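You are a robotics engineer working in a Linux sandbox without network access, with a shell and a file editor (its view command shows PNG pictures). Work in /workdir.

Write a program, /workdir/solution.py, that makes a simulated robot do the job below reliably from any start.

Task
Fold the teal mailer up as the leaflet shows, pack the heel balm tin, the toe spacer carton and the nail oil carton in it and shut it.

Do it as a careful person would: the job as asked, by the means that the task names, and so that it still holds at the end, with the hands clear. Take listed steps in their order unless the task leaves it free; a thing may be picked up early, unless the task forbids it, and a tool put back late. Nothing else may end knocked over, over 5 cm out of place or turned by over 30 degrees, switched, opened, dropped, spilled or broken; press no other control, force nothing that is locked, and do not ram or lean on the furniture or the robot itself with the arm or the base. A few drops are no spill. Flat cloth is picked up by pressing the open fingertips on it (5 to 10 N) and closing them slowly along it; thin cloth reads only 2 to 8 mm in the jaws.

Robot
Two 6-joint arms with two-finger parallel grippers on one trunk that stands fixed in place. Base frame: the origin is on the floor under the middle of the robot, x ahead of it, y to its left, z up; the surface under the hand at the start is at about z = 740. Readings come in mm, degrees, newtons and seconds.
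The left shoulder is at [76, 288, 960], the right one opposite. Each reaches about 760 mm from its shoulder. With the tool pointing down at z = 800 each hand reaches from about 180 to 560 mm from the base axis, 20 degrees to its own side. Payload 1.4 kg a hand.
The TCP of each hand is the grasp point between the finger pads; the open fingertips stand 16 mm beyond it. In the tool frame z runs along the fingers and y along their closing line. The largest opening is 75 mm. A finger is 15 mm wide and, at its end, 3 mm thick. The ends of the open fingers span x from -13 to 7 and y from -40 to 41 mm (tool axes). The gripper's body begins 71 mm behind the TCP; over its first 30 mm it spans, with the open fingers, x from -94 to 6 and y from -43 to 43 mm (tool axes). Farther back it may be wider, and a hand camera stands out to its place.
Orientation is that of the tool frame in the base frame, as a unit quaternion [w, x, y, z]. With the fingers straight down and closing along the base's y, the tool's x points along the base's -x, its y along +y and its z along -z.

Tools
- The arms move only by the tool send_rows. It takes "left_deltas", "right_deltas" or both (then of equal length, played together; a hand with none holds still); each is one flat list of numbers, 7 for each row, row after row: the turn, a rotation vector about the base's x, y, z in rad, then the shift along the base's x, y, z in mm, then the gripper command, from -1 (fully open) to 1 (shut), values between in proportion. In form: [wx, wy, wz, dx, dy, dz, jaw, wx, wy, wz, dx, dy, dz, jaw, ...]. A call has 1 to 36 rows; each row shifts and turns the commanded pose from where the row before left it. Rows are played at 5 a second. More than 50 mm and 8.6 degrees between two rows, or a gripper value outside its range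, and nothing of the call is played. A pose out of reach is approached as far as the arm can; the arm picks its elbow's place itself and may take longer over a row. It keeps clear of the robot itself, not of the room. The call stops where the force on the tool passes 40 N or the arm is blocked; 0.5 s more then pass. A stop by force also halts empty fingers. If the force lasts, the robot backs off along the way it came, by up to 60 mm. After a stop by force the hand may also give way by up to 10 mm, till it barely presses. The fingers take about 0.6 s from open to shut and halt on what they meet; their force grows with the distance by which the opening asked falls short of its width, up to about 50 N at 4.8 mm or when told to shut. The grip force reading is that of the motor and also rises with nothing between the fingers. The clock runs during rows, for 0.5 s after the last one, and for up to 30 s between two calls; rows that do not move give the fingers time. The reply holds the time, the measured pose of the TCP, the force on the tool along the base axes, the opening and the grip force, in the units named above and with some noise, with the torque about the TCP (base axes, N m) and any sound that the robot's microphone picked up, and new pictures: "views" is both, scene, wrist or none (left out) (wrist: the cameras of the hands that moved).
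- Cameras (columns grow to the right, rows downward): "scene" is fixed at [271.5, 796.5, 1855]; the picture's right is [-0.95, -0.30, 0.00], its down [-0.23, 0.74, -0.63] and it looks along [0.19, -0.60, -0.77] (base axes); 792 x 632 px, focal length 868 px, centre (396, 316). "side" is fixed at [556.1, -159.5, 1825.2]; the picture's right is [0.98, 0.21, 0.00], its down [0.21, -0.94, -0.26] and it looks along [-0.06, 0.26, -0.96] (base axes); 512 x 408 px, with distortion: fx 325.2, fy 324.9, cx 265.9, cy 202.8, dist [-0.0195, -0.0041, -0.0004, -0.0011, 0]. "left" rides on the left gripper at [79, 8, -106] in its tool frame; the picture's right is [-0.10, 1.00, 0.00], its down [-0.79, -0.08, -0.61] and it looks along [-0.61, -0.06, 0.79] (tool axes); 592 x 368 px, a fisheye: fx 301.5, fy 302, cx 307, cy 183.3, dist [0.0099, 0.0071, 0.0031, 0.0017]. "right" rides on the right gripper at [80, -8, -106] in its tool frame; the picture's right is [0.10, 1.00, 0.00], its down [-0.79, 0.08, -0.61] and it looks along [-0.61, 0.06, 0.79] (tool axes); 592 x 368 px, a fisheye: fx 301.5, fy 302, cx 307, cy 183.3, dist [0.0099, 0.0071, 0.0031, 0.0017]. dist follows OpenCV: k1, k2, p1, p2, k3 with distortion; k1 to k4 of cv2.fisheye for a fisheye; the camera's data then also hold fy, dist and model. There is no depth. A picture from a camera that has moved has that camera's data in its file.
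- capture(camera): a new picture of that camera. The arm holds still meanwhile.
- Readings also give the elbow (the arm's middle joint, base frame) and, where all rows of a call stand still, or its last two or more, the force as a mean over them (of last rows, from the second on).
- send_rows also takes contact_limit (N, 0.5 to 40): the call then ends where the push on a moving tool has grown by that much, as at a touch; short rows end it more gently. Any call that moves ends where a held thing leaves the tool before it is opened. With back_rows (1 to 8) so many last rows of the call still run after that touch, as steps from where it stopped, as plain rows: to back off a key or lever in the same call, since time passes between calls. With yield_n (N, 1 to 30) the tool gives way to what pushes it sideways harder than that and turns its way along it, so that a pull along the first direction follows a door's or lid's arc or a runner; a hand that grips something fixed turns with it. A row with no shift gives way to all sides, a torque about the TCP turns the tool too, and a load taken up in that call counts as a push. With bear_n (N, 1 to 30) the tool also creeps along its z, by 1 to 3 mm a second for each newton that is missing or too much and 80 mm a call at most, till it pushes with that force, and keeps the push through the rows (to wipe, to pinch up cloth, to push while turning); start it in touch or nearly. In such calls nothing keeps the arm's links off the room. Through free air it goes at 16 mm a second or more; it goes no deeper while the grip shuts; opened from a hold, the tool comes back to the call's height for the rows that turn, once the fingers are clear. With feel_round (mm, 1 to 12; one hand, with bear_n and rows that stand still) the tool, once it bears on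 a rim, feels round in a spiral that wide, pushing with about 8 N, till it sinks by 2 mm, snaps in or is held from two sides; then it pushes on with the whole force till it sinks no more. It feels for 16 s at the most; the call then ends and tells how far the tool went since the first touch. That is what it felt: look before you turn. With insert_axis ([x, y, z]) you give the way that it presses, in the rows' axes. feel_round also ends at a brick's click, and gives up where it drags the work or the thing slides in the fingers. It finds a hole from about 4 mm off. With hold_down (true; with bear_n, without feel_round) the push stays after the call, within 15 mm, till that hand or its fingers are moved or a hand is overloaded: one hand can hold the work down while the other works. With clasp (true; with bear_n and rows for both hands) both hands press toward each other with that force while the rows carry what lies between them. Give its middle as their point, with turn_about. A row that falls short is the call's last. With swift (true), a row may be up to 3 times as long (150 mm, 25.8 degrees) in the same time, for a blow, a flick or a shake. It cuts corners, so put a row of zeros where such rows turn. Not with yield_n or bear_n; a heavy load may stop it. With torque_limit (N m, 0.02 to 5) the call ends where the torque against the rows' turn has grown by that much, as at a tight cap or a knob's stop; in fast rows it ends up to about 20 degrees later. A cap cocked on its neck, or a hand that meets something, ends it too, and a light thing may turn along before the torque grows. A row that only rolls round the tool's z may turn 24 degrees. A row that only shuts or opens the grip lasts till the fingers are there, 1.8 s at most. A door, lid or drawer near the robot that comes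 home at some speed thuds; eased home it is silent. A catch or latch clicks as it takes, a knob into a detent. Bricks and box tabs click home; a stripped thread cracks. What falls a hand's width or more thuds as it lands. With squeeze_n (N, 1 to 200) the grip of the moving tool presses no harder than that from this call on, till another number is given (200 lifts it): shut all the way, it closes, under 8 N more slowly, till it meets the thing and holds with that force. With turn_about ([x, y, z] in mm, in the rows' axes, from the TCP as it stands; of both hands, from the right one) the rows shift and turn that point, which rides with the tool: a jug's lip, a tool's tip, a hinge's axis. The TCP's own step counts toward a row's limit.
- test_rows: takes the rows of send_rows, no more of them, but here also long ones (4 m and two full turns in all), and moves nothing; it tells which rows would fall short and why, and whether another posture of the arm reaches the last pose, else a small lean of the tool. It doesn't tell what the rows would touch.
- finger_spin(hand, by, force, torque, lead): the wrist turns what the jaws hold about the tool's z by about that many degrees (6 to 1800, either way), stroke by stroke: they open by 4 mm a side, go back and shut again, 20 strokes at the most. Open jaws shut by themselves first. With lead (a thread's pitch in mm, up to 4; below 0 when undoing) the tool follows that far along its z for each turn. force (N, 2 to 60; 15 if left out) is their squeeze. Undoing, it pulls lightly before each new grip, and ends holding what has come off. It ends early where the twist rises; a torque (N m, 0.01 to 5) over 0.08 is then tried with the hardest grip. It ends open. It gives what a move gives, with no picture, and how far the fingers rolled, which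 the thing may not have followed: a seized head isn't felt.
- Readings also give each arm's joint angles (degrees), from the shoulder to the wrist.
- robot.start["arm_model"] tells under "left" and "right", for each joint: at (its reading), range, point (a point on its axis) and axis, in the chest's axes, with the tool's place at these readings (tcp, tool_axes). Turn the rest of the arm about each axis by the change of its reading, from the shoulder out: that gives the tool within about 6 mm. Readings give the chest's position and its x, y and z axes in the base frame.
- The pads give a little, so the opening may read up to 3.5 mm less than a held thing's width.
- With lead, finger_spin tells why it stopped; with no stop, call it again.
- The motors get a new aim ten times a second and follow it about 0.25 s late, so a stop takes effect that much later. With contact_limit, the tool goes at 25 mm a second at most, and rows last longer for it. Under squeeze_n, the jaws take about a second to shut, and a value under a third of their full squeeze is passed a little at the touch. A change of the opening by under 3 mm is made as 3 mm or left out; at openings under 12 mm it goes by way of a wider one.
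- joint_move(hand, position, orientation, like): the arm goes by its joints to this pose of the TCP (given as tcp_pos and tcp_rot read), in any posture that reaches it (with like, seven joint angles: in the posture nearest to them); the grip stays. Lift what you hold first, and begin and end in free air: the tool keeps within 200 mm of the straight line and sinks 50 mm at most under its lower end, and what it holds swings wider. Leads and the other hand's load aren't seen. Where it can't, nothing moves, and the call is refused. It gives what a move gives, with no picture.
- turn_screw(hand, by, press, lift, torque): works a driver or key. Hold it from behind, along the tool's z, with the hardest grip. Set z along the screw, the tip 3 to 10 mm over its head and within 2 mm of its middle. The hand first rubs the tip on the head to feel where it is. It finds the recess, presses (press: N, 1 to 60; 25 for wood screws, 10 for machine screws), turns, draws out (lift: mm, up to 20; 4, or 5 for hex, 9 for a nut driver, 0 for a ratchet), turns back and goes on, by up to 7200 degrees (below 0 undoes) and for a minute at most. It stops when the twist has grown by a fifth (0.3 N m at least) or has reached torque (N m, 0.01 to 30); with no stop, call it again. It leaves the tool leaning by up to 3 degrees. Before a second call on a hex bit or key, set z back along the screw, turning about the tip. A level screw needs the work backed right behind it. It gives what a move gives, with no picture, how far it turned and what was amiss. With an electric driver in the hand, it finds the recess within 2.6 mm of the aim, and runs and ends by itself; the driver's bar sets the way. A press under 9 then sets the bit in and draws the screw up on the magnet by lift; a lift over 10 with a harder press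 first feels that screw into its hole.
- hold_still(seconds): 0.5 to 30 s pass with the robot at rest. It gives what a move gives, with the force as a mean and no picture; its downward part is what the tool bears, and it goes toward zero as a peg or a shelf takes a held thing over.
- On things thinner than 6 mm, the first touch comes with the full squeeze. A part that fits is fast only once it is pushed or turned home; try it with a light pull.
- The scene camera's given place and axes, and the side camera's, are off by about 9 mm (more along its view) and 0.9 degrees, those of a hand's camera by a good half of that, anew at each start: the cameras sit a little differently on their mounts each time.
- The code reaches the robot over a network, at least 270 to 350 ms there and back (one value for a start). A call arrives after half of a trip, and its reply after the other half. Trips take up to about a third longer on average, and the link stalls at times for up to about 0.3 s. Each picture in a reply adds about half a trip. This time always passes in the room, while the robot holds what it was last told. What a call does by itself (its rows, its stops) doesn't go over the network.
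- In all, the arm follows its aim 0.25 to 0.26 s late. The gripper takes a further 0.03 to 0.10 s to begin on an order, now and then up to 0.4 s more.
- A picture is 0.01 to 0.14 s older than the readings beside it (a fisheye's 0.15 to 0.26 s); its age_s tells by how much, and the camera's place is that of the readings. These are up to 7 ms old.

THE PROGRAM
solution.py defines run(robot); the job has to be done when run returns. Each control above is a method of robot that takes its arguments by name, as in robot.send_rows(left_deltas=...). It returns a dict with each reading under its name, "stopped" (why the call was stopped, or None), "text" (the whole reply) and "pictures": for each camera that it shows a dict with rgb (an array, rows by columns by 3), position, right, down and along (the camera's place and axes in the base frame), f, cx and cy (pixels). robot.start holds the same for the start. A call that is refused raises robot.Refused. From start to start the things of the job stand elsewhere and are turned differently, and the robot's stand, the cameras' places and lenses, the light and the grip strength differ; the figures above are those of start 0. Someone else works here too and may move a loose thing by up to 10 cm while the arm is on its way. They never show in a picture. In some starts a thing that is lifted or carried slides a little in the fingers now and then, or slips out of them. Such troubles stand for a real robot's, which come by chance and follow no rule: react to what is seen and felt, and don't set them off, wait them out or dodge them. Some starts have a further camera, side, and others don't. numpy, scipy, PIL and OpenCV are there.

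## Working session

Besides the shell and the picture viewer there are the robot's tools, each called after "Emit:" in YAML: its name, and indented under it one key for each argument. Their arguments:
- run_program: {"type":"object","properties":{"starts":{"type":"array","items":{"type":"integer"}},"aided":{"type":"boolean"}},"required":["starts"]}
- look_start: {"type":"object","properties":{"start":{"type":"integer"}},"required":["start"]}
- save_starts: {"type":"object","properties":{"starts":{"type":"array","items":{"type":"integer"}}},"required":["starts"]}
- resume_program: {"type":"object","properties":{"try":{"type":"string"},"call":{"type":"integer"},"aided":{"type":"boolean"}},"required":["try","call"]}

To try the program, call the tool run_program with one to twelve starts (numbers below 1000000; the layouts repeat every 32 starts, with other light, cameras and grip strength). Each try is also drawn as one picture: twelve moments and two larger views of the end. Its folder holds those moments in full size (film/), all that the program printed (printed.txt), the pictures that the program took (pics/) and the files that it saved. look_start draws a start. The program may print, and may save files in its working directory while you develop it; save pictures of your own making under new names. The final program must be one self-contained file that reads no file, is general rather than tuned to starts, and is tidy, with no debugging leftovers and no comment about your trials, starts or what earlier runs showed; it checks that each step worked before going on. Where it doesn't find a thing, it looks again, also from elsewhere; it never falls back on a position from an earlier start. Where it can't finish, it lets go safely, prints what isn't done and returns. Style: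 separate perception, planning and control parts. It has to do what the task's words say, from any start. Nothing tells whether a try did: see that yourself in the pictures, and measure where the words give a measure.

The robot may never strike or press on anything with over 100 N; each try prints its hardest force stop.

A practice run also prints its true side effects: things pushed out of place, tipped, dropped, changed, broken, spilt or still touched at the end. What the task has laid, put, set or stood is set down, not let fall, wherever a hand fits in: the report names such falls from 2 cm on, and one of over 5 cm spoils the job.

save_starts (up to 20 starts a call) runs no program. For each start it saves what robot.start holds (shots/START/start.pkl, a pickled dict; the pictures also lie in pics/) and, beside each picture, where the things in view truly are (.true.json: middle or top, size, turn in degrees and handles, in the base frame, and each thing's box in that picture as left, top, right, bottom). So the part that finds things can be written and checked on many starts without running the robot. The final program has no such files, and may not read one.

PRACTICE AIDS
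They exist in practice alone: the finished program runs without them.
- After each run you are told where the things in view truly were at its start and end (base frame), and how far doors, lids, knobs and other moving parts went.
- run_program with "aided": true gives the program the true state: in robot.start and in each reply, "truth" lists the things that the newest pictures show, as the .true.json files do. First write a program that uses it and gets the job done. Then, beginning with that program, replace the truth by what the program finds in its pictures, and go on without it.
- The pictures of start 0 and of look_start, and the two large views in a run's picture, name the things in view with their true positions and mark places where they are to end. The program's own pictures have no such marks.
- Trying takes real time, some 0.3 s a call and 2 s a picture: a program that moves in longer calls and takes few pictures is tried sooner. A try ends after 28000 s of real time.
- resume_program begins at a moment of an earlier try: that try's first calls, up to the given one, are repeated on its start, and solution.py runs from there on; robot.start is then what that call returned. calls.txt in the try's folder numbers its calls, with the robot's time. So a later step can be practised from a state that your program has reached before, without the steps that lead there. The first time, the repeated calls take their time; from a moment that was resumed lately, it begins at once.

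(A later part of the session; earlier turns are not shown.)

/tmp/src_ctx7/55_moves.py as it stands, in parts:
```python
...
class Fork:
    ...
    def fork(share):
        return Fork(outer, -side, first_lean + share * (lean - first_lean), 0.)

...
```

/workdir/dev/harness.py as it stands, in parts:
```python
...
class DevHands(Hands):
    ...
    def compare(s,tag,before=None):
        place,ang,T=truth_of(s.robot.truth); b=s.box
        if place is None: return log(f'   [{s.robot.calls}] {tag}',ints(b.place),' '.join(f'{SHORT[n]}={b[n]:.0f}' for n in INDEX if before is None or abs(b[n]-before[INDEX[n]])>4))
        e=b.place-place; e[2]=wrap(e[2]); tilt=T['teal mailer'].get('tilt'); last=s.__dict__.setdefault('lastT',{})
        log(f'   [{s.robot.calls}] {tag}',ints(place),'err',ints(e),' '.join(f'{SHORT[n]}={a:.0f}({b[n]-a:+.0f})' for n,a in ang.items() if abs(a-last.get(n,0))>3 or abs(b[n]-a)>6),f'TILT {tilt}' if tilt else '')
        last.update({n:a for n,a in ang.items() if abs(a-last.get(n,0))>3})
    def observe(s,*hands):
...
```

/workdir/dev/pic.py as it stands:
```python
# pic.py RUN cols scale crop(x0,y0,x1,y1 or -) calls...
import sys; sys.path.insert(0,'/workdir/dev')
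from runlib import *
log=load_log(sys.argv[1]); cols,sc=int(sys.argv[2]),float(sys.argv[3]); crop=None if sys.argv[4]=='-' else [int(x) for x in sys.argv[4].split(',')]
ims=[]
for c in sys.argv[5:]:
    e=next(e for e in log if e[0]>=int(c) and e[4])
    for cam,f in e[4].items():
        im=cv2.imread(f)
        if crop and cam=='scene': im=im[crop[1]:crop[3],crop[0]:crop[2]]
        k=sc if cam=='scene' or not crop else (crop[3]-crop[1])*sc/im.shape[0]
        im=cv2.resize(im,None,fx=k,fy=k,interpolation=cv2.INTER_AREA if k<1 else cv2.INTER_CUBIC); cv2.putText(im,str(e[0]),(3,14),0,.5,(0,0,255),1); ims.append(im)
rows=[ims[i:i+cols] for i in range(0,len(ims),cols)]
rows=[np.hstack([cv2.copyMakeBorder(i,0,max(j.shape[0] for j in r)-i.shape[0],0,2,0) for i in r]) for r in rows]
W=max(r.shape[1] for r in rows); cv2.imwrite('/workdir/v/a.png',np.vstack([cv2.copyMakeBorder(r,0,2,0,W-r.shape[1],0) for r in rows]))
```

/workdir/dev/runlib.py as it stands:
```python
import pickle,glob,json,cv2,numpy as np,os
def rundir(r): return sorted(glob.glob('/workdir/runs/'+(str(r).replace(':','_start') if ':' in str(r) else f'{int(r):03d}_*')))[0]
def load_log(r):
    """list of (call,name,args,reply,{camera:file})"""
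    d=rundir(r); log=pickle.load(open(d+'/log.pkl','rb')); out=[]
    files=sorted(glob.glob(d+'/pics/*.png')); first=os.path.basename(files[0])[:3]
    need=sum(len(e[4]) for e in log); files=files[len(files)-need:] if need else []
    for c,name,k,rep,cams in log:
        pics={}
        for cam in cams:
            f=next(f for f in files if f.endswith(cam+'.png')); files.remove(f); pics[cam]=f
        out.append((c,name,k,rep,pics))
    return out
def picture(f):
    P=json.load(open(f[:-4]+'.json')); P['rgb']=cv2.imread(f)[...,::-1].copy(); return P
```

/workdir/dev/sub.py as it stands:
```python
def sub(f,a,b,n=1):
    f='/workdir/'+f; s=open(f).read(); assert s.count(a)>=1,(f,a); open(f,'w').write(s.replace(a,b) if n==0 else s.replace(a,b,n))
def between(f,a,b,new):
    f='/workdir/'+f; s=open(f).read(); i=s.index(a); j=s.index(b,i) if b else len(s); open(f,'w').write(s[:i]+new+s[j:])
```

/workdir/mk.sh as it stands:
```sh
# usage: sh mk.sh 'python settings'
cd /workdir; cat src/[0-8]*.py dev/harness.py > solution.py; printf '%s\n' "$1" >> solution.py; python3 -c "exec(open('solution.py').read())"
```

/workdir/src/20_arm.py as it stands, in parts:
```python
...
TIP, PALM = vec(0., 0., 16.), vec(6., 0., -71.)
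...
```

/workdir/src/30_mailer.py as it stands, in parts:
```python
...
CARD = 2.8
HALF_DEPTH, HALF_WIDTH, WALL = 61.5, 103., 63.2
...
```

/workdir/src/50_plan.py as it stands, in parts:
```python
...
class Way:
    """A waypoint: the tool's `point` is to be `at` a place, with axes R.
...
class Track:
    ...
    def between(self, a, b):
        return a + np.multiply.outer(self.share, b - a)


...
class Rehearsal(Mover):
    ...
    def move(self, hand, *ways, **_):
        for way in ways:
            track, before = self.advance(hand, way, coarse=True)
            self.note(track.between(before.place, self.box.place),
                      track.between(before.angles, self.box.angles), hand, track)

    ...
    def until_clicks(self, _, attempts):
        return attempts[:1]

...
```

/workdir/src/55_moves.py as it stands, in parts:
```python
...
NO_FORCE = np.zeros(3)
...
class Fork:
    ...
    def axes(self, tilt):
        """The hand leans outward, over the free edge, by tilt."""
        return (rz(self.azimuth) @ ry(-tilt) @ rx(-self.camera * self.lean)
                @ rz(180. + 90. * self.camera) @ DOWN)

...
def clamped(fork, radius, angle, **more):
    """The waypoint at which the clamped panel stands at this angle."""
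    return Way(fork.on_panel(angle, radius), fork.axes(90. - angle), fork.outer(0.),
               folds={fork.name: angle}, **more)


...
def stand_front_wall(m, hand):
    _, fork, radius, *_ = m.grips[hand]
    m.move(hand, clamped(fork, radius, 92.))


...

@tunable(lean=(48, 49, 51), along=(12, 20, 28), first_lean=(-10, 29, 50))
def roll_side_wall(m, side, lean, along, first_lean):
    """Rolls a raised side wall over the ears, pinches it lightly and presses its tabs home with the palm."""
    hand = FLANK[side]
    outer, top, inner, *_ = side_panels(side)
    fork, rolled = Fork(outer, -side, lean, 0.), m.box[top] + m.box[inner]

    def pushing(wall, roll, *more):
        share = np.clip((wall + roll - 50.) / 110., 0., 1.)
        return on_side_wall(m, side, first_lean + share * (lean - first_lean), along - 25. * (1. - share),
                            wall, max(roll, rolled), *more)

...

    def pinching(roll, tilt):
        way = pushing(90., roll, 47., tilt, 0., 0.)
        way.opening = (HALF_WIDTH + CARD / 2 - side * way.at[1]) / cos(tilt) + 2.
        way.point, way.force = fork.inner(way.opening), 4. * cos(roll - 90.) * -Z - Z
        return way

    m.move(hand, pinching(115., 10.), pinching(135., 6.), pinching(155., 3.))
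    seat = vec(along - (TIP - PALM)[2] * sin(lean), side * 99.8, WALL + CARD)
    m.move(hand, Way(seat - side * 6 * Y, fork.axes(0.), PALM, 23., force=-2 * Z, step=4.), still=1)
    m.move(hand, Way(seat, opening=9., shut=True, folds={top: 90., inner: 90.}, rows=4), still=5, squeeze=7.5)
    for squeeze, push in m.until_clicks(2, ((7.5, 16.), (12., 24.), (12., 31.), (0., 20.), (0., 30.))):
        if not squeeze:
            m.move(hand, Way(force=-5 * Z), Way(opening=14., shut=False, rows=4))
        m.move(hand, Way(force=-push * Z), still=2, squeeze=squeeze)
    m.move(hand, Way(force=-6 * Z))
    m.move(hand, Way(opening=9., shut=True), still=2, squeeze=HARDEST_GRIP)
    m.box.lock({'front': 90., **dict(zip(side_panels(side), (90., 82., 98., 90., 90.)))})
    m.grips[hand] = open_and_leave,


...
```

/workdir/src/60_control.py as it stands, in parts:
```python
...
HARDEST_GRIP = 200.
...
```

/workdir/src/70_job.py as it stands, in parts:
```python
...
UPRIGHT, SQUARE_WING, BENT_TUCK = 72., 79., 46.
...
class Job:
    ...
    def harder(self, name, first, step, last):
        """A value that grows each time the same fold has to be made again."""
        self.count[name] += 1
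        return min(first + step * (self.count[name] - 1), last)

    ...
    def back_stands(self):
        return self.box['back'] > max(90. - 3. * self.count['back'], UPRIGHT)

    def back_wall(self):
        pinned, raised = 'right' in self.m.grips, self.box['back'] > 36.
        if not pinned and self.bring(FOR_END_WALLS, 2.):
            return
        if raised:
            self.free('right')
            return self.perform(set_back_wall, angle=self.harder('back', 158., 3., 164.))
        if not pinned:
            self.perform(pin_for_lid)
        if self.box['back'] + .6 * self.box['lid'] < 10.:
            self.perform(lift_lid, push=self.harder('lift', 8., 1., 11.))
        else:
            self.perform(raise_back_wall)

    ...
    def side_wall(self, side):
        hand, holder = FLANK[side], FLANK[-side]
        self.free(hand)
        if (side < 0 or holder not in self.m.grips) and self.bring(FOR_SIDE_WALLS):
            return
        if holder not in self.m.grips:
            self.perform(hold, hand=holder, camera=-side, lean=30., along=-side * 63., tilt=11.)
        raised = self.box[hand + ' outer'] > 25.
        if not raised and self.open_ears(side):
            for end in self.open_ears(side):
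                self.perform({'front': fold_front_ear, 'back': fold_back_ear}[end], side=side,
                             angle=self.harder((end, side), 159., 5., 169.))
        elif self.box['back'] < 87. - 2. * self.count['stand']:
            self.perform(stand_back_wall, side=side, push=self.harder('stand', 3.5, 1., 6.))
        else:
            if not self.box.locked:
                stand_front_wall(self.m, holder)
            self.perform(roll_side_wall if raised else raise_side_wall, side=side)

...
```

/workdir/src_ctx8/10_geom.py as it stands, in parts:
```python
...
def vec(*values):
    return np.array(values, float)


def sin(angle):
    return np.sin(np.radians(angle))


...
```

```bash
cd /workdir && sed -n '/= set_back_wall/,$p' runs/043_start0/trace.txt | grep -v '^      ~\|stops so far' | cut -c1-140 | head -42; grep -n -A16 -m1 '= roll_side_wall' runs/043_start0/trace.txt | cut -c1-120
```

```text
 = set_back_wall Lbox=6@9/30 lean=9 along=51 stop_lean_u=-48 stop_lean_v=12 stop_camera=76 angle=158 
   [74] look r 0.94 [414 146 104] err [3 -6 -1]  
   [78] look l 0.91 [413 147 103] err [3 -6 -1]  
   [94] look lr 0.87 moved[8 -22 3] [420 127 106] err [4 -8 -1] ba=91(-0) LBE=-29(-0) RBE=-29(-1) 
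# fold in the left ears @94 t=221 real=465
 = carry Rik=11@0/25 lean=10 along=55 tilt=13 left camera=1 [380 70 0]
   [97] look l 0.85 [420 127 106] err [5 -9 -1] fr=68(+1) 
   [107] look lr 0.96 [382 76 2] err [2 -8 -1]  
# fold in the left ears @107 t=256 real=544
 = hold Lik=12@0/13 lean=30 along=-63 tilt=11 right camera=-1 
   [110] look r 0.90 [382 76 2] err [2 -8 -1] fr=72(+1) ba=80(-0) 
 = fold_front_ear Lbox=15@11/18 first_u=-9 first_v=50 first_camera=95 last_u=-1 last_v=44 last_camera=128 side=1 angle=159 
   [117] look l 0.94 [381 77 2] err [3 -7 -1] fr=86(+1) 
 = fold_back_ear Lbox=10@6/18 first_u=6 first_v=33 first_camera=203 last_u=-25 last_v=26 last_camera=269 side=1 angle=159 
   [122] look l 0.92 [382 77 1] err [3 -7 -1]  
   [128] look lr 0.94 [382 77 1] err [3 -8 -1] LFE=87(-2) LBE=81(-2) 
# fold in the right ears @128 t=309 real=689
 = hold Rik=12@0/13 lean=30 along=63 tilt=11 left camera=1 
   [134] look l 0.95 [383 77 1] err [3 -8 -1] fr=76(+1) 
 = fold_front_ear Lbox=14@0/18 first_u=-9 first_v=50 first_camera=95 last_u=-1 last_v=44 last_camera=128 side=-1 angle=159 
   [141] look r 0.90 [382 77 1] err [3 -7 -1] fr=86(-1) 
 = fold_back_ear Rbox=10@11/18 first_u=7 first_v=59 first_camera=181 last_u=-25 last_v=30 last_camera=250 side=-1 angle=159 
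   [146] look r 0.95 [383 78 2] err [3 -9 -1]  
   [152] look lr 0.95 [383 78 1] err [4 -9 -1] ba=72(+0) RFE=88(+1) RBE=80(+1) 
# lock the right side wall @152 t=370 real=855
 = stand_back_wall Rbox=3@3/8 lean_u=12 lean_v=64 camera=187 side=-1 push=4 
   [155] look r 0.94 [383 77 1] err [4 -10 -1]  
   [161] look lr 0.95 [382 77 1] err [3 -9 -1] ba=91(+0) 
# lock the right side wall @161 t=389 real=916
 = raise_side_wall Lbox=4@1/21 lean=30 along=-9 side=-1 
   [165] look r 0.88 [382 77 1] err [3 -11 -1] fr=92(+0) 
   [174] look lr 0.95 [383 78 1] err [3 -10 -1] ba=84(+0) 
# lock the right side wall @174 t=418 real=1001
 = stand_back_wall Lbox=3@4/8 lean_u=13 lean_v=60 camera=187 side=-1 push=4 
   [177] look r 0.94 [383 77 1] err [3 -10 -1] RO=38(+1) 
   [183] look lr 0.93 [382 77 1] err [3 -9 -1] ba=92(+0) RBE=88(-6) 
# lock the right side wall @183 t=437 real=1061
 = roll_side_wall Rbox=8@16/21 lean=49 along=22 first_lean=31 side=-1 
   [187] look r 0.87 [382 76 1] err [3 -10 -1]  
lock the right side wall: the tabs do not click home
   [210] look lr 0.89 [383 75 -1] err [3 -10 -1] RT=41(-38) 
# lock the right side wall @210 t=503 real=1264
173: = roll_side_wall Rbox=8@16/21 lean=49 along=22 first_lean=31 side=-1 
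174-      ~185 travel r at [-3 -234 68] short [2 -2 2] w 0.0
175-   [187] look r 0.87 [382 76 1] err [3 -10 -1]  
176-      ~188 move r at [8 -100 113] short [3 -5 -2] w 0.0
177-      ~189 move r at [22 -50 66] short [-1 -1 -0] w 63.6
178-      ~190 move r at [22 -75 24] short [-6 -6 -6] w 28.8
179-      ~191 move r at [-44 -94 66] short [-3 -5 -7] w 23.3
180-      ~192 move r at [-44 -100 66] short [-4 -3 -8] w 9.2
181-      ~193 move r at [-44 -100 66] short [-3 -3 -8] w 9.0
182-      ~194 move r at [-44 -100 66] short [-2 -1 -8] w 9.0
183-      ~195 move r at [-44 -100 66] short [0 0 -4] w 9.0
184-      ~196 move r at [-44 -100 66] short [-4 -4 -8] w 15.4
185-      ~197 move r at [-44 -100 66] short [-3 -3 -9] w 13.2
186-      ~198 move r at [-44 -100 66] short [-5 -4 -8] w 13.0
187-      ~199 move r at [-44 -100 66] short [0 -0 -4] w 13.0
188-lock the right side wall: the tabs do not click home
189-      ~200 move r at [-44 -100 66] short [-5 -4 -8] w 12.8
```

```bash
cd /workdir && for r in 033 036; do echo RUN $r; grep -B14 -A3 -m1 'click' runs/${r}_start0/printed.txt | cut -c1-150 | sed 's/L[FB]E=[-0-9.]* //g'; done; sed -n '/^def roll_side_wall/,/^def /p' runs/036_start0/solution.py | tail -22
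```

```text
RUN 033
223 move r at [ -4.1 -99.8  36. ] short [-0.4 -2.1  0.4] F [ 3.2  2.  -1.3] w 25.5
     [224] true [384.   77.    3.9] fr=91.1 ba=90.7 RFE=89.6 RBE=89.6 RO=89.9 RT=69.3 RI=109.3 tilt 0 | plan RO=90.0 RT=90.0 RI=90.0
squeeze 4
225 move r at [ -4.1 -99.8  36. ] short [ 1.3 -6.1  0.7] F [ 1.5 -0.7  0.5] w 10.1
     [226] true [383.6  76.    3.6] fr=91.2 ba=90.7 RFE=89.6 RBE=89.6 RO=89.9 RT=69.3 RI=109.4 tilt 0 | plan RO=90.0 RT=90.0 RI=90.0
227 move r at [ -4.1 -99.8  36. ] short [ 7.3 -5.7 12.4] F [1.  1.3 6.1] w 10.3
     [228] true [383.6  76.    3.6] fr=91.1 ba=90.7 RFE=89.6 RBE=89.6 RO=89.9 RT=69.3 RI=109.3 tilt 0 | plan RO=90.0 RT=90.0 RI=90.0
229 move r at [ -4.1 -99.8  36. ] short [ 4.6 -1.5  4.7] F [ 0.   0.3 -1.3] w 26.4
     [230] true [382.4  73.    3. ] fr=91.1 ba=90.7 RFE=89.6 RBE=89.6 RO=89.9 RT=69.4 RI=109.2 tilt 0 | plan RO=90.0 RT=90.0 RI=90.0
squeeze 10
231 move r at [ -4.1 -99.8  36. ] short [ 3.9 -3.3  3.3] F [ 0.4 -0.1  0.3] w 9.2
     [232] true [382.6  73.    3. ] fr=91.1 ba=90.7 RFE=90.0 RBE=90.0 RO=90.4 RT=68.7 RI=111.3 tilt 0 | plan RO=90.0 RT=90.0 RI=90.0
   TEXT 233 ['heard: click, click']
233 move r at [ -4.1 -99.8  36. ] short [ 6.9 -3.3  5. ] F [-1.5 -0.7 12.1] w 9.2
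     [234] true [382.2  73.    2.8] fr=91.1 ba=90.7 RFE=90.0 RBE=90.0 RO=90.4 RT=79.6 RI=100.7 tilt 0 | plan RO=90.0 RT=90.0 RI=90.0
235 move r at [ -4.1 -99.8  36. ] short [3.9 0.1 3.9] F [ 0.6 -0.2 -2.2] w 26.4
RUN 036
     [267] true [392.1  81.2   4.4] fr=88 LO=87 LT=7 LI=6 RFE=90 RBE=90 RO=90 RT=79 RI=101 tilt 0 | plan RO=90 RT=79 RI=101
268 move l at [-8.  50.  65.7] short [ 3.3 -1.2  5.1] F [-2.2  1.1  2.2] w 64.2
     [269] true [392.  81.   4.] LO=88 LT=84 LI=12 RFE=90 RBE=90 RO=90 RT=79 RI=101 tilt 0 | plan RO=90 RT=79 RI=101
270 move l at [-8.  75.3 24.2] short [1.1 1.9 2. ] F [-3.   2.7  3.4] w 31.5
     [271] true [392.3  80.9   4.2] fr=88 LO=89 LT=98 LI=53 RFE=90 RBE=90 RO=90 RT=79 RI=101 tilt 0 | plan RO=90 RT=79 RI=101
   TEXT 272 ['stopped in row 1 (left hand): the held thing left the tool; the commanded pose is now the measured one']
273 move l at [-8. 84. 13.] short [-1.   2.7 -1.6] F [-3.4  2.6  7.3] w 22.2
     [274] true [393.3  80.1   4.1] fr=88 LO=89 LT=89 LI=75 RFE=90 RBE=90 RO=90 RT=79 RI=101 tilt 0 | plan RO=90 RT=79 RI=101
275 move l at [-8.  99.8 13. ] short [-2.6  2.6 -1. ] F [-1.5  2.8  3.5] w 8.6
     [276] true [394.3  79.    3.6] fr=88 LO=90 LT=73 LI=108 RFE=90 RBE=90 RO=90 RT=79 RI=101 tilt 0 | plan RO=90 RT=79 RI=101
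277 move l at [-8.  99.8 35. ] short [0.3 2.8 0.7] F [ 0.8 -0.4 -1.5] w 20.5
     [278] true [394.3  79.    3.6] fr=88 LO=90 LT=77 LI=102 RFE=90 RBE=90 RO=90 RT=79 RI=101 tilt 0 | plan RO=90 RT=79 RI=101
279 move l at [-8.  99.8 35. ] short [-0.4  2.5 -0.3] F [ 0.7 -0.   0.2] w 9.2
     [280] true [394.3  79.    4. ] LO=90 LT=78 LI=102 RFE=90 RBE=90 RO=90 RT=79 RI=101 tilt 0 | plan RO=90 RT=79 RI=101
   TEXT 281 ['heard: click, click']
281 move l at [-8.  99.8 23. ] short [-1.7  1.2  1.4] F [-0.9  0.2 15.1] w 9.2
     [282] true [394.3  78.    3.6] fr=89 LO=90 LT=83 LI=98 RFE=90 RBE=90 RO=90 RT=79 RI=102 tilt 0 | plan RO=90 RT=79 RI=101
283 move l at [-8.  99.8 23. ] short [-3.1  1.7  2.8] F [-2.1 -0.2  9.1] w 8.6
    m.move(hand, pushing(92., 45., 47., 25., 60., 4.), pushing(92., 70., 47., 18., 70., 4.), pushing(91., 95., 47., 12., 64., 4.))

    def pinching(roll, tilt):
        way = pushing(90., roll, 47., tilt, 0., 0.)
        way.opening = (HALF_WIDTH + CARD / 2 - side * way.at[1]) / cos(tilt) + 2.
        way.point, way.force = fork(1.).inner(way.opening), 4. * cos(roll - 90.) * -Z - Z
        return way

    m.move(hand, pinching(115., 10.), pinching(135., 6.), pinching(155., 3.))
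    astride = Way(vec(along, side * 99.8, 13.), fork(1.).axes(0.), fork(1.).inner(0.), 9., force=-2 * Z,
                  folds={top: 90., inner: 90.}, shut=True, rows=3)
    m.move(hand, Way(vec(along, side * 84., 13.), point=fork(1.).inner(23.), opening=23.))
    m.move(hand, astride, still=4, squeeze=HARDEST_GRIP)
    for squeeze in m.until_clicks(2, (11., 14., 9., 16.)):
        m.move(hand, Way(force=NO_FORCE), Way(opening=20., shut=False, rows=2),
               Way(astride.at + 22 * Z), still=1)
        m.move(hand, Way(opening=9., shut=True), still=6, squeeze=squeeze)
        m.move(hand, Way(astride.at + 10 * Z, force=-(4. + squeeze) * Z), still=3)
    m.move(hand, Way(force=-6 * Z), still=2, squeeze=HARDEST_GRIP)


def open_and_leave(m, hand, opening=28., distance=75.):
```

```bash
cd /workdir && python3 - <<'E'
exec(open('dev/sub.py').read())
sub('dev/harness.py',"if abs(a-last.get(n,0))>3 or abs(b[n]-a)>6)","if abs(a-last.get(n,0))>THR or (abs(b[n]-a)>6 and tag!='peek'))")
sub('dev/harness.py',"if abs(a-last.get(n,0))>3})","if abs(a-last.get(n,0))>THR})")
sub('dev/harness.py',"DIG=0\n","DIG=0; THR=3\n")
E
sh mk.sh "RESUME=('043_start0',183); SNAP={'roll_side_wall':('scene','side','left','right')}; MAXTRY=1; THR=.9"
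```

```text
(no output)
```

Emit:
resume_program:
  try: "043_start0"
  call: 183
  aided: true

```text
start 0: the program ran to its end; ended at 528 s after 78 calls; force stops 0; side effects: none; picture: runs/044_start0/film.png
truly, at the start (base frame, mm): teal mailer middle [357.0, 34.0, 741.0], turned -76.0 degrees; heel balm tin middle [579.0, -226.0, 756.0], turned 132.0 degrees; teal mailer inside top [360.0, 35.0, 743.0], turned -76.0 degrees; toe spacer carton middle [524.0, -285.0, 756.0], turned 137.0 degrees; nail oil carton middle [473.0, -340.0, 757.0], turned 142.0 degrees; teal mailer front wall middle [266.0, 12.0, 741.0], turned to 0.0 degrees (shut 90.0, open 0.0); teal mailer left outer wall middle [325.0, 165.0, 741.0], turned to 0.0 degrees (shut 90.0, open 0.0); teal mailer left front ear middle [237.0, 136.0, 741.0], turned to -0.0 degrees (shut 90.0, open 0.0); teal mailer back wall middle [447.0, 56.0, 741.0], turned to -0.0 degrees (shut 90.0, open 0.0); teal mailer left wall top middle [316.0, 199.0, 741.0], turned to 0.0 degrees (shut 90.0, open 0.0); teal mailer left back ear middle [415.0, 180.0, 741.0], turned to 0.0 degrees (shut 90.0, open 0.0); teal mailer left inner wall middle [308.0, 232.0, 741.0], turned to 0.0 degrees (shut 90.0, open 0.0); teal mailer right outer wall middle [389.0, -97.0, 741.0], turned to 0.0 degrees (shut 90.0, open 0.0); teal mailer right front ear middle [298.0, -111.0, 741.0], turned to -0.0 degrees (shut 90.0, open 0.0); teal mailer right inner wall middle [405.0, -164.0, 741.0], turned to 0.0 degrees (shut 90.0, open 0.0); teal mailer right back ear middle [476.0, -68.0, 741.0], turned to 0.0 degrees (shut 90.0, open 0.0)
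truly, at the end (base frame, mm): teal mailer middle [381.0, 74.0, 741.0], turned -91.0 degrees; heel balm tin middle [579.0, -226.0, 756.0], turned 132.0 degrees; teal mailer inside top [385.0, 74.0, 743.0], turned -91.0 degrees; toe spacer carton middle [524.0, -285.0, 756.0], turned 137.0 degrees; nail oil carton middle [473.0, -340.0, 757.0], turned 142.0 degrees; teal mailer left lid wing middle [447.0, 188.0, 865.0], turned to 1.0 degrees (shut 90.0, open 0.0); teal mailer left inner wall middle [385.0, 278.0, 742.0], turned to 0.0 degrees (shut 90.0, open 0.0); teal mailer left front ear middle [341.0, 176.0, 777.0], turned to 86.9 degrees (shut 90.0, open 0.0); teal mailer left wall top middle [384.0, 244.0, 742.0], turned to 0.1 degrees (shut 90.0, open 0.0); teal mailer left outer wall middle [384.0, 209.0, 742.0], turned to 0.1 degrees (shut 90.0, open 0.0); teal mailer tuck flap middle [447.0, 73.0, 952.0], turned to 0.2 degrees (shut 90.0, open 0.0); teal mailer left back ear middle [418.0, 178.0, 772.0], turned to 80.8 degrees (shut 90.0, open 0.0); order board middle [526.0, -283.0, 744.0], turned 137.0 degrees; teal mailer lid middle [445.0, 73.0, 864.0], turned to -0.5 degrees (shut 90.0, open 0.0); teal mailer right lid wing middle [443.0, -43.0, 865.0], turned to 1.0 degrees (shut 90.0, open 0.0); teal mailer right wall top middle [379.0, -69.0, 794.0], turned to 41.0 degrees (shut 90.0, open 0.0)
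truly, parts that move: teal mailer front wall turns from 90 (shut) to 0 (open) degrees: 0 at the start, 0 to 144 on the way, 87.3 at the end; teal mailer left outer wall turns from 90 (shut) to 0 (open) degrees: 0 at the start, 0 to 10.5 on the way, 0.1 at the end; teal mailer left front ear turns from 90 (shut) to 0 (open) degrees: -0 at the start, -13 to 166.3 on the way, 86.9 at the end; teal mailer back wall turns from 90 (shut) to 0 (open) degrees: -0 at the start, -0 to 156.5 on the way, 89.2 at the end; teal mailer left wall top turns from 90 (shut) to 0 (open) degrees: 0 at the start, 0 to 0.1 on the way, 0.1 at the end; teal mailer left back ear turns from 90 (shut) to 0 (open) degrees: 0 at the start, -55.8 to 155.5 on the way, 80.8 at the end; teal mailer left inner wall turns from 90 (shut) to 0 (open) degrees: 0 at the start, 0 to 0 on the way, 0 at the end; teal mailer right outer wall turns from 90 (shut) to 0 (open) degrees: 0 at the start, 0 to 90.3 on the way, 75.9 at the end
lock the right side wall: the tabs do not click home
stopped
wall 09:05:52 09:12:03 calls 261 time 526.2 real 371
```

```bash
cd /workdir && cut -c1-130 runs/044_start0/trace.txt | sed 's/peek.*err \[[^]]*\]//' | head -36; python3 dev/pic.py 044 3 0.8 - 214 215 216 224 225 226
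```

```text
   [186] look lr 0.93 [382 77 1] err [3 -9 -1] LW=1(+0) 
# lock the right side wall @186 t=437 real=8
      ~187 move l at [-61 63 29] short [-0 -1 -3] w 2.2
 = roll_side_wall Rbox=8@16/21 lean=49 along=22 first_lean=31 side=-1 
      ~188 travel r at [-3 -234 68] short [2 -3 2] w 0.0
   [190] look r 0.88 [382 76 1] err [3 -10 -1] RO=36(-0) RT=1(+0) RI=1(-1) 
      ~191 move r at [8 -100 113] short [3 -4 -2] w 0.0
   [195]  RFE=90(-4) RBE=90(-5) RO=89(-1) RT=4(+1) RI=3(+2) RW=1(+0) 
      ~196 move r at [22 -50 66] short [-2 -0 -1] w 63.6
   [200]  ba=90(+1) RT=66(-19) RI=28(+20) 
      ~201 move r at [22 -75 24] short [-4 -7 -5] w 31.2
   [205]  RT=68(+9) RI=82(-4) 
      ~206 move r at [-44 -94 66] short [-2 -4 -8] w 24.0
   [210]  RT=69(+8) RI=94(-17) 
      ~211 move r at [-44 -100 66] short [-4 -4 -8] w 11.0
   [215]  RI=111(-21) 
      ~216 move r at [-44 -100 66] short [-3 -2 -9] w 9.0
   [220]   
      ~221 move r at [-44 -100 66] short [-1 -0 -8] w 9.0
   [225]  RT=70(+20) RI=110(-20) 
      ~226 move r at [-44 -100 66] short [1 1 -5] w 9.0
   [230]   
      ~231 move r at [-44 -100 66] short [-4 -3 -8] w 13.9
   [235]  RI=105(-15) 
      ~236 move r at [-44 -100 66] short [-2 -3 -9] w 13.9
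   [240]  RI=104(-14) 
      ~241 move r at [-44 -100 66] short [-4 -4 -8] w 14.1
   [245]   
      ~246 move r at [-44 -100 66] short [1 -0 -4] w 14.1
   [250]   
lock the right side wall: the tabs do not click home
      ~251 move r at [-44 -100 66] short [-4 -4 -8] w 13.9
      ~252 move l at [-61 64 29] short [-0 -0 -2] w 2.2
      ~253 move r at [-44 -100 66] short [-5 -6 -9] w 38.3
      ~254 move r at [-82 -100 119] short [1 -0 -1] w 38.3
      ~255 move l at [-61 64 29] short [0 1 0] w 26.4
```

View /workdir/v/a.png

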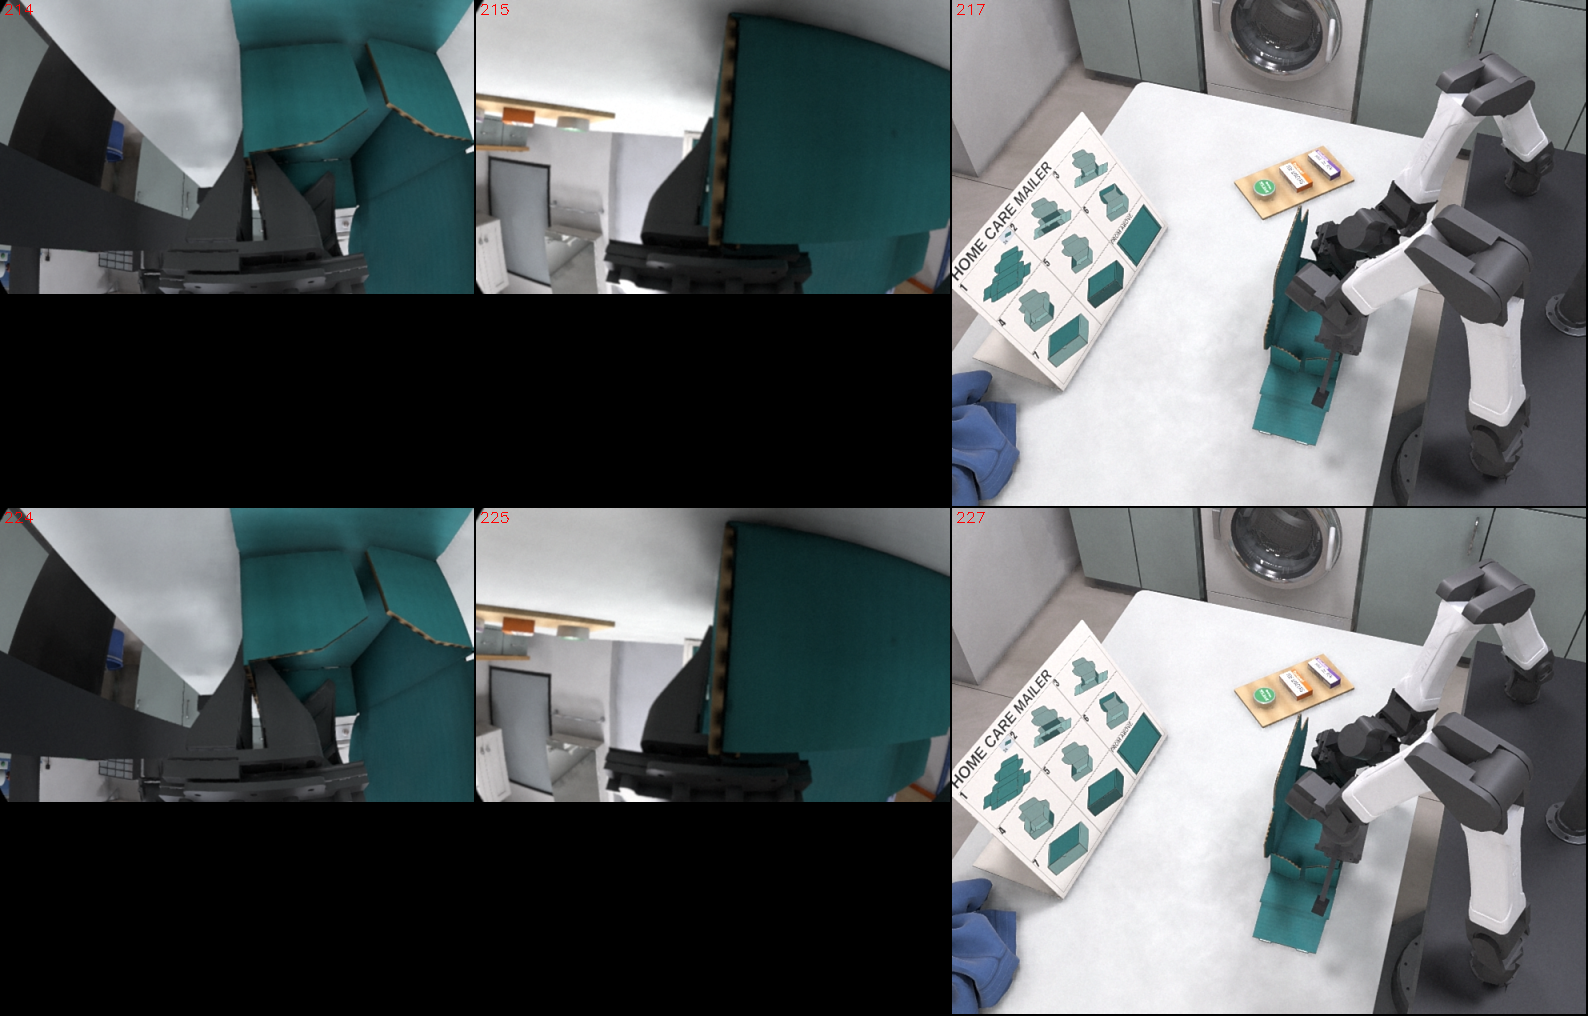

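```bash
cd /workdir && grep -n 'PALM' src/20_arm.py src/50_plan.py | head -4 && python3 - <<'E'
exec(open('dev/sub.py').read())
f='src/55_moves.py'
sub(f,"m.move(hand, clamped(fork, radius, 92.))","m.move(hand, clamped(fork, radius, 88.))")
between(f,"    seat = vec(along - (TIP - PALM)","    m.move(hand, Way(force=-6 * Z))\n    m.move(hand, Way(opening=9.",'''    seat = vec(along - (TIP - PALM)[2] * sin(lean), side * 99.8, WALL + CARD + 4.)
    m.move(hand, Way(seat - side * 6 * Y + 6 * Z, fork.axes(0.), PALM, 23., force=-Z, step=4.))
    for squeeze, push in m.until_clicks(2, ((10., 18.), (13., 24.), (8., 28.), (16., 28.))):
        m.move(hand, Way(force=NO_FORCE), Way(opening=16., shut=False, rows=2), Way(seat + 14 * Z), still=1)
        m.move(hand, Way(opening=9., shut=True, folds={top: 90., inner: 90.}), still=7, squeeze=squeeze)
        m.move(hand, Way(seat, force=-push * Z), still=3)
''')
sub(f,"along=(12, 20, 28), first_lean","along=(26, 36, 40), first_lean")
sub(f,"along - 25. * (1. - share)","along - 40. * (1. - share)")
E
sh mk.sh "RESUME=('043_start0',183); SNAP={'roll_side_wall':('scene','side','left')}; MAXTRY=1; THR=.9; STOP='lock the left'"
```

```text
src/20_arm.py:12:TIP, PALM = vec(0., 0., 16.), vec(6., 0., -71.)
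src/50_plan.py:6:ANYHOW, FROM_OUTSIDE, WITH_PALM = 1, 2, 3
src/50_plan.py:113:        may_touch = np.where((touch[pose, panel] == WITH_PALM)[:, None], IS_HAND[:-5], IS_FINGER[:-5])
```

Emit:
resume_program:
  try: "043_start0"
  call: 183
  aided: true

```text
start 0: the program ran to its end; ended at 507 s after 59 calls; force stops 0; side effects: parcel front is still touched; parcel right side is still touched; parcel right inner is still touched; picture: runs/045_start0/film.png
truly, at the start (base frame, mm): teal mailer middle [357.0, 34.0, 741.0], turned -76.0 degrees; heel balm tin middle [579.0, -226.0, 756.0], turned 132.0 degrees; teal mailer inside top [360.0, 35.0, 743.0], turned -76.0 degrees; toe spacer carton middle [524.0, -285.0, 756.0], turned 137.0 degrees; nail oil carton middle [473.0, -340.0, 757.0], turned 142.0 degrees; teal mailer front wall middle [266.0, 12.0, 741.0], turned to 0.0 degrees (shut 90.0, open 0.0); teal mailer left outer wall middle [325.0, 165.0, 741.0], turned to 0.0 degrees (shut 90.0, open 0.0); teal mailer left front ear middle [237.0, 136.0, 741.0], turned to -0.0 degrees (shut 90.0, open 0.0); teal mailer back wall middle [447.0, 56.0, 741.0], turned to -0.0 degrees (shut 90.0, open 0.0); teal mailer left wall top middle [316.0, 199.0, 741.0], turned to 0.0 degrees (shut 90.0, open 0.0); teal mailer left back ear middle [415.0, 180.0, 741.0], turned to 0.0 degrees (shut 90.0, open 0.0); teal mailer left inner wall middle [308.0, 232.0, 741.0], turned to 0.0 degrees (shut 90.0, open 0.0); teal mailer right outer wall middle [389.0, -97.0, 741.0], turned to 0.0 degrees (shut 90.0, open 0.0); teal mailer right front ear middle [298.0, -111.0, 741.0], turned to -0.0 degrees (shut 90.0, open 0.0); teal mailer right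 inner wall middle [405.0, -164.0, 741.0], turned to 0.0 degrees (shut 90.0, open 0.0); teal mailer right back ear middle [476.0, -68.0, 741.0], turned to 0.0 degrees (shut 90.0, open 0.0)
truly, at the end (base frame, mm): teal mailer middle [382.0, 74.0, 741.0], turned -89.0 degrees; heel balm tin middle [579.0, -226.0, 756.0], turned 132.0 degrees; teal mailer inside top [386.0, 74.0, 743.0], turned -89.0 degrees; toe spacer carton middle [524.0, -285.0, 756.0], turned 137.0 degrees; nail oil carton middle [473.0, -340.0, 757.0], turned 142.0 degrees; teal mailer right back ear middle [417.0, -25.0, 772.0], turned to 90.0 degrees (shut 90.0, open 0.0); teal mailer right inner wall middle [383.0, -23.0, 774.0], turned to 98.9 degrees (shut 90.0, open 0.0); teal mailer right outer wall middle [383.0, -29.0, 773.0], turned to 90.4 degrees (shut 90.0, open 0.0); teal mailer right wall top middle [383.0, -25.0, 805.0], turned to 81.5 degrees (shut 90.0, open 0.0); teal mailer left front ear middle [345.0, 175.0, 773.0], turned to 86.9 degrees (shut 90.0, open 0.0); teal mailer right front ear middle [348.0, -26.0, 773.0], turned to 90.0 degrees (shut 90.0, open 0.0); teal mailer front wall middle [319.0, 73.0, 773.0], turned to 87.4 degrees (shut 90.0, open 0.0); teal mailer right lid wing middle [444.0, -41.0, 865.0], turned to 1.1 degrees (shut 90.0, open 0.0); teal mailer left outer wall middle [380.0, 209.0, 742.0], turned to 0.7 degrees (shut 90.0, open 0.0); teal mailer back wall middle [443.0, 75.0, 773.0], turned to 90.3 degrees (shut 90.0, open 0.0); teal mailer left back ear middle [415.0, 179.0, 772.0], turned to 80.8 degrees (shut 90.0, open 0.0)
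truly, parts that move: teal mailer front wall turns from 90 (shut) to 0 (open) degrees: 0 at the start, 0 to 92.2 on the way, 87.4 at the end; teal mailer left outer wall turns from 90 (shut) to 0 (open) degrees: 0 at the start, 0 to 0.7 on the way, 0.7 at the end; teal mailer left front ear turns from 90 (shut) to 0 (open) degrees: -0 at the start, -0 to 87 on the way, 86.9 at the end; teal mailer back wall turns from 90 (shut) to 0 (open) degrees: -0 at the start, -0 to 91.6 on the way, 90.3 at the end; teal mailer left wall top turns from 90 (shut) to 0 (open) degrees: 0 at the start, 0 to 0.1 on the way, 0.1 at the end; teal mailer left back ear turns from 90 (shut) to 0 (open) degrees: 0 at the start, 0 to 80.8 on the way, 80.8 at the end; teal mailer left inner wall turns from 90 (shut) to 0 (open) degrees: 0 at the start, 0 to 0 on the way, 0 at the end; teal mailer right outer wall turns from 90 (shut) to 0 (open) degrees: 0 at the start, 0 to 90.4 on the way, 90.4 at the end
stopped
wall 09:13:24 09:18:17 calls 242 time 503.3 real 293
```

```bash
cd /workdir && cut -c1-130 runs/045_start0/trace.txt | sed 's/peek.*err \[[^]]*\]//' | head -32
```

```text
   [186] look lr 0.93 [382 77 1] err [3 -9 -1] LW=1(+0) 
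# lock the right side wall @186 t=437 real=8
      ~187 move l at [-62 63 29] short [-0 -1 -3] w 2.2
 = roll_side_wall Rbox=8@11/25 lean=50 along=28 first_lean=31 side=-1 
      ~188 travel r at [-12 -234 68] short [2 -3 1] w 0.0
   [190] look r 0.87 [382 76 1] err [3 -10 -1] fr=88(+0) RO=36(-0) RT=1(+0) RI=1(-1) 
      ~191 move r at [6 -100 113] short [2 -4 -3] w 0.0
   [194]  RFE=90(-2) RBE=90(-5) RO=89(-1) RT=4(+1) RI=3(+2) RW=1(+0) 
      ~195 move r at [28 -50 66] short [1 4 7] w 63.6
   [198]  ba=90(+1) RO=90(+1) RT=90(-43) RI=11(+37) 
      ~199 move r at [28 -75 24] short [-2 -6 -3] w 31.2
   [202]  RT=98(-21) RI=51(+27) 
      ~203 move r at [-38 -94 76] short [-2 -5 -4] w 22.7
   [206]  RO=89(+1) RI=63(+14) 
   TEXT 207 ['stopped in row 5 (right hand): the held thing left the tool; the commanded pose is now the measured one']
      ~208 move r at [-38 -100 84] short [-2 -1 -0] w 16.9
   [211]  RT=73(+4) RI=99(-22) 
      ~212 move r at [-38 -100 84] short [-2 -2 -0] w 13.4
   [215]  RT=72(+18) RI=102(-12) 
      ~216 move r at [-38 -100 70] short [-1 -2 -4] w 13.4
   [219]  RI=103(-13) 
      ~220 move r at [-38 -100 84] short [-1 -2 1] w 14.1
   [223]  fr=90(-2) RT=73(+17) RI=99(-9) TILT 3
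      ~224 move r at [-38 -100 84] short [-1 -1 1] w 8.8
   [227]  RT=70(+20) RI=110(-20) TILT 3
   TEXT 228 ['heard: click, click']
      ~228 move r at [-38 -100 70] short [1 -0 -2] w 9.0
   [231]  fr=87(+1) RO=90(-0) RT=81(+9) RI=99(-9) 
      ~232 move r at [-38 -100 70] short [-1 -2 -2] w 9.0
   [235]   
      ~236 move r at [-38 -100 70] short [-1 -2 -2] w 9.0
   [239]   
```

```bash
cd /workdir && python3 - <<'E'
exec(open('dev/sub.py').read())
f='src/55_moves.py'
between(f,"    m.move(hand, Way(seat - side * 6 * Y + 6 * Z","    m.move(hand, Way(force=-6 * Z))\n    m.move(hand, Way(opening=9.",'''    m.move(hand, Way(seat - side * 6 * Y + 6 * Z, fork.axes(0.), PALM, 23., force=-Z, step=4.))
    for squeeze, push in m.until_clicks(2, ((12., 22.), (9., 28.), (15., 30.), (7., 30.))):
        m.move(hand, Way(force=-Z), Way(opening=23., shut=False, rows=2), Way(seat - side * 4 * Y + 13 * Z))
        m.move(hand, Way(seat + 13 * Z, opening=9., shut=True, folds={top: 90., inner: 90.}), still=3,
               squeeze=HARDEST_GRIP)
        m.move(hand, Way(rows=2), Way(seat, force=-push * Z), still=3, squeeze=squeeze)
''')
sub(f,'"""Rolls a raised side wall over the ears, pinches it lightly and presses its tabs home with the palm."""','"""Rolls a raised side wall over the ears and presses its tabs home with a sliding pinch and the palm."""')
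sub('src/70_job.py',"self.harder('back', 158., 3., 164.)","self.harder('back', 155., 3., 161.)")
sub('src/70_job.py',"max(90. - 3. * self.count['back'], UPRIGHT)","max(86.5 - 2. * self.count['back'], UPRIGHT)")
sub('src/70_job.py',"self.box['back'] < 87. - 2. * self.count['stand']","self.box['back'] < (86. if raised else 80.) - self.count['stand']")
E
sh mk.sh "RESUME=('045_start0',242); MAXTRY=4"; cat src/56_moves2.py
```

```text
def leaning(azimuth, lean, tilt):
    """Tool axes with the camera toward an azimuth; the hand leans that way, and tilts across it."""
    return rz(azimuth) @ rx(tilt) @ ry(lean) @ rz(180.) @ DOWN


class Load:
    """An item between the right hand's fingers; `flip` is the camera's azimuth in the item's frame."""

    def __init__(self, item, flip, lean, tilt):
        self.item, self.flip, self.lean, self.tilt = item, flip, lean, tilt
        self.width = 2 * item.half[1]

    def way(self, spot, azimuth, more_lean=0., more_tilt=0., **more):
        """The waypoint at which the lowest corner of the fingertips is level with a spot between them."""
        lean, tilt = self.lean + more_lean, self.tilt + more_tilt
        return Way(spot + .5 * self.width * abs(sin(tilt)) * Z, leaning(azimuth, lean, tilt),
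                   vec(7. * np.tanh(self.lean / 5.), 0., 16.), **more)

    def check(self, m):
        m.check_grip('right', self.width - 6., self.width + 5.)


def pick_up(m, load, skew):
    item = load.item

    def gripping(height, **more):
        return load.way(height * Z, load.flip + skew, frame=item.place, **more)

    m.reach('right', gripping(item.top + 45., opening=min(load.width + 30., OPEN)))
    m.look_at(item)
    m.blocks = [block for block in m.blocks if block is not item]
    m.move('right', gripping(item.top + 12.), gripping(item.bottom + 2., step=6.), Way(force=-3 * Z), still=1)
    m.move('right', Way(opening=load.width + 12., rows=2), Way(opening=load.width, shut=True), still=6,
           squeeze=item.squeeze)
    load.check(m)
    m.load = load
    m.move('right', Way(force=NO_FORCE), gripping(item.bottom + 20., step=8.), gripping(item.top + 45.))


def set_down(m, spot, rise, *axes, frame=None):
    load = m.load

    def over(height, **more):
        return load.way(spot + height * Z, *axes, frame=frame, **more)

    m.reach('right', over(rise, shut=True))
    m.look('right')
    load.check(m)
    m.move('right', over(rise - 10.), over(25., step=15.), over(2., step=6.), Way(force=-3 * Z), still=1)
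    m.load = None
    m.move('right', Way(force=-Z, opening=load.width + 8., shut=False, rows=3), over(25., force=NO_FORCE, step=8.),
           over(rise))


@tunable(u=(-12, -4, 10), shift=(-3, 0, 3), swing=(-12, 0, 12), more_lean=(-12, -4, 12), more_tilt=(-15, 0, 15))
def put_in(m, v, facing, u, shift, swing, more_lean, more_tilt):
    """Sets the load down on the mailer's base, with the camera toward the azimuth `facing`."""
    set_down(m, vec(u, v + shift, CARD), 95., facing + swing, more_lean, more_tilt)


@tunable(lean=(-15, 38, 45), tilt=(-9, 0, 9), skew=(-8, 0, 8), **put_in.limits)
def pack(m, item, flip, lean, tilt, skew, **placing):
    pick_up(m, Load(item, flip, lean, tilt), skew)
    put_in(m, **placing)


def clamping(m, name, spot, approach, camera, folds, **more):
    """The waypoint with a finger on each face of a panel, both pointing to an azimuth of the flat blank."""
    R, p = (part[INDEX[name]] for part in panel_frames(m.box.folded(folds).angles))
    y, z = camera * R[:, 2], R @ heading(approach)
    return Way(R @ vec(*spot, 0.) + p, np.c_[np.cross(y, z), y, z], TIP, folds=folds, **more)


def hold_tuck(m, side, camera, lean, along):
    """Clamps the upright tuck; gives the function for the waypoints that move it."""
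    def holding(folds, **more):
        return clamping(m, 'tuck', (274., side * along), 180. + side * lean, side * camera, folds, **more)

    hand, grip = FLANK[side], holding({})
    m.reach(hand, Way(grip.at - 62 * grip.R[:, 2], grip.R, TIP, 50., touch={'tuck': ANYHOW, 'lid': ANYHOW}))
    m.look(hand)
    grip = holding({})
    m.move(hand, Way(grip.at - 50 * grip.R[:, 2], grip.R), Way(grip.at, step=12.), Way(opening=4., rows=4),
           Way(shut=True), still=2, squeeze=HARDEST_GRIP)
    m.check_grip(hand, .3, 9.)
    m.move(hand, holding({'lid': 0., 'tuck': 0.}, force=-6 * Z))
    return holding


@tunable(lean=(0, 50, 65), along=(25, 52, 68), **sweep_limits((1, 40, 200), (-53, 0, 252)))
def fold_wing(m, side, camera, lean, along, angle, **postures):
    """One hand holds the lid by its tuck, the other folds a wing so far over that it stays square."""
    hold_tuck(m, -side, camera, lean, along)
    spot = vec(196., side * 133.)
    sweep(m, side, FLANK[side] + ' wing', (spot, spot), 170., angle, postures, brace=.5)
    m.park(FLANK[side])
    open_and_leave(m, FLANK[-side], 40., 62.)
    m.park(FLANK[-side])


@tunable(lean=(-20, 50, 60), along=(-30, -17, 50), lid=(-22, -22, -8))
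def fold_tuck(m, side, camera, lean, along, lid, angle):
    """Turns the clamped tuck over while bearing down on the mailer through the lid."""
    hand, holding = FLANK[side], hold_tuck(m, side, camera, lean, along)
    m.move(hand, *(holding({'tuck': a, 'lid': lid * min(a / 30., 1.)}, force=-10 * Z)
                   for a in np.linspace(0., angle, 9)), still=2)
    rest = rest_after(angle)
    m.move(hand, *(holding({'tuck': a, 'lid': lid * (a - rest) / (angle - rest)}, force=-8 * Z)
                   for a in np.linspace(angle, rest, 5)[1:]))
    open_and_leave(m, hand, 40., 62.)


def crease_moment(angle, rest):
    """What it takes, in N mm, to hold the lid's or the tuck's crease at an angle."""
    return 25. + 3.9 * (angle - max(rest, rest_after(angle)))


@tunable(lean=(-15, 22, 35), along=(-45, 22, 45), first_tilt=(5, 40, 40), stop_u=(-10, 13, 25), stop_v=(0, 48, 50),
         stop_camera=(40, 159, 200))
def shut_lid(m, side, camera, lean, along, first_tilt, stop_u, stop_v, stop_camera):
    """One finger leads the tuck into the mailer, which the other hand stops; the second presses the lid home."""
    hand, other = FLANK[side], FLANK[-side]
    fork, wide, rest = Fork('front', camera, lean, 0.), 34., m.box['tuck']

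    def leading(lid, tuck, tilt, share=1.):
        folds = {'lid': lid, 'tuck': tuck}
        box = m.box.folded(folds)
        spot, normal = box.on_panel('tuck', 276., along)
        arms = [spot - box.on_panel('lid', u, along)[0] for u in (124.7, 244.)]
        fx, fz = np.linalg.solve([(arm[2], -arm[0]) for arm in arms],
                                 [-crease_moment(lid, 0.), -crease_moment(tuck, rest)])
        return Way(spot - CARD / 2 * normal, fork.axes(tilt), fork.outer(wide), wide, folds=folds,
                   force=share * vec(fx, 0., fz), step=10.)

    def pressing(lid, tuck, tilt, opening, force):
        folds = {'lid': lid, 'tuck': tuck}
        spot, normal = m.box.folded(folds).on_panel('lid', 224., along)
        return Way(spot - CARD / 2 * normal, fork.axes(tilt), fork.inner(opening), opening, folds=folds,
                   force=force * normal, step=6.)

    first = leading(m.box['lid'], rest, first_tilt, 0.)
    m.reach(hand, Way(first.at + 35 * Z, first.R, first.point, wide, touch={'tuck': ANYHOW, 'lid': ANYHOW}))
    m.look(hand)
    lid, rest = m.box['lid'], m.box['tuck']
    m.move(hand, leading(lid, rest, first_tilt, 0.), leading(lid + 8., rest + 12., first_tilt),
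           leading(25., rest + 20., (first_tilt + 40.) / 2), leading(46., rest + 26., 40.))
    R = posture(stop_u, -side * stop_v, -side * stop_camera)

    def stop():
        return m.box.on_panel('back', 110., along)[0] + CARD / 2 * X

    m.reach(other, Way(stop() + 25 * X + 30 * Z, R, tip_corner(R, -X), 0., touch={'back': FROM_OUTSIDE}))
    m.look(other)
    m.move(other, Way(stop() + 20 * X), Way(stop() + 2 * X, step=6.))
    m.move(hand, leading(53., 102., 50.), leading(57., 118., 56.), brace=1.)
    m.move(hand, leading(64., 120., 57.), leading(70., 114., 55.), brace=1.)
    m.move(hand, pressing(74., 104., 35., wide, 3.), pressing(80., 98., 20., 45., 4.), brace=1.)
    m.move(other, Way(stop() + 25 * X + 30 * Z))
    m.move(hand, pressing(90., 90., 12., 48., 5.), Way(force=-14 * Z), still=3)
    lift_off(m, hand)
```

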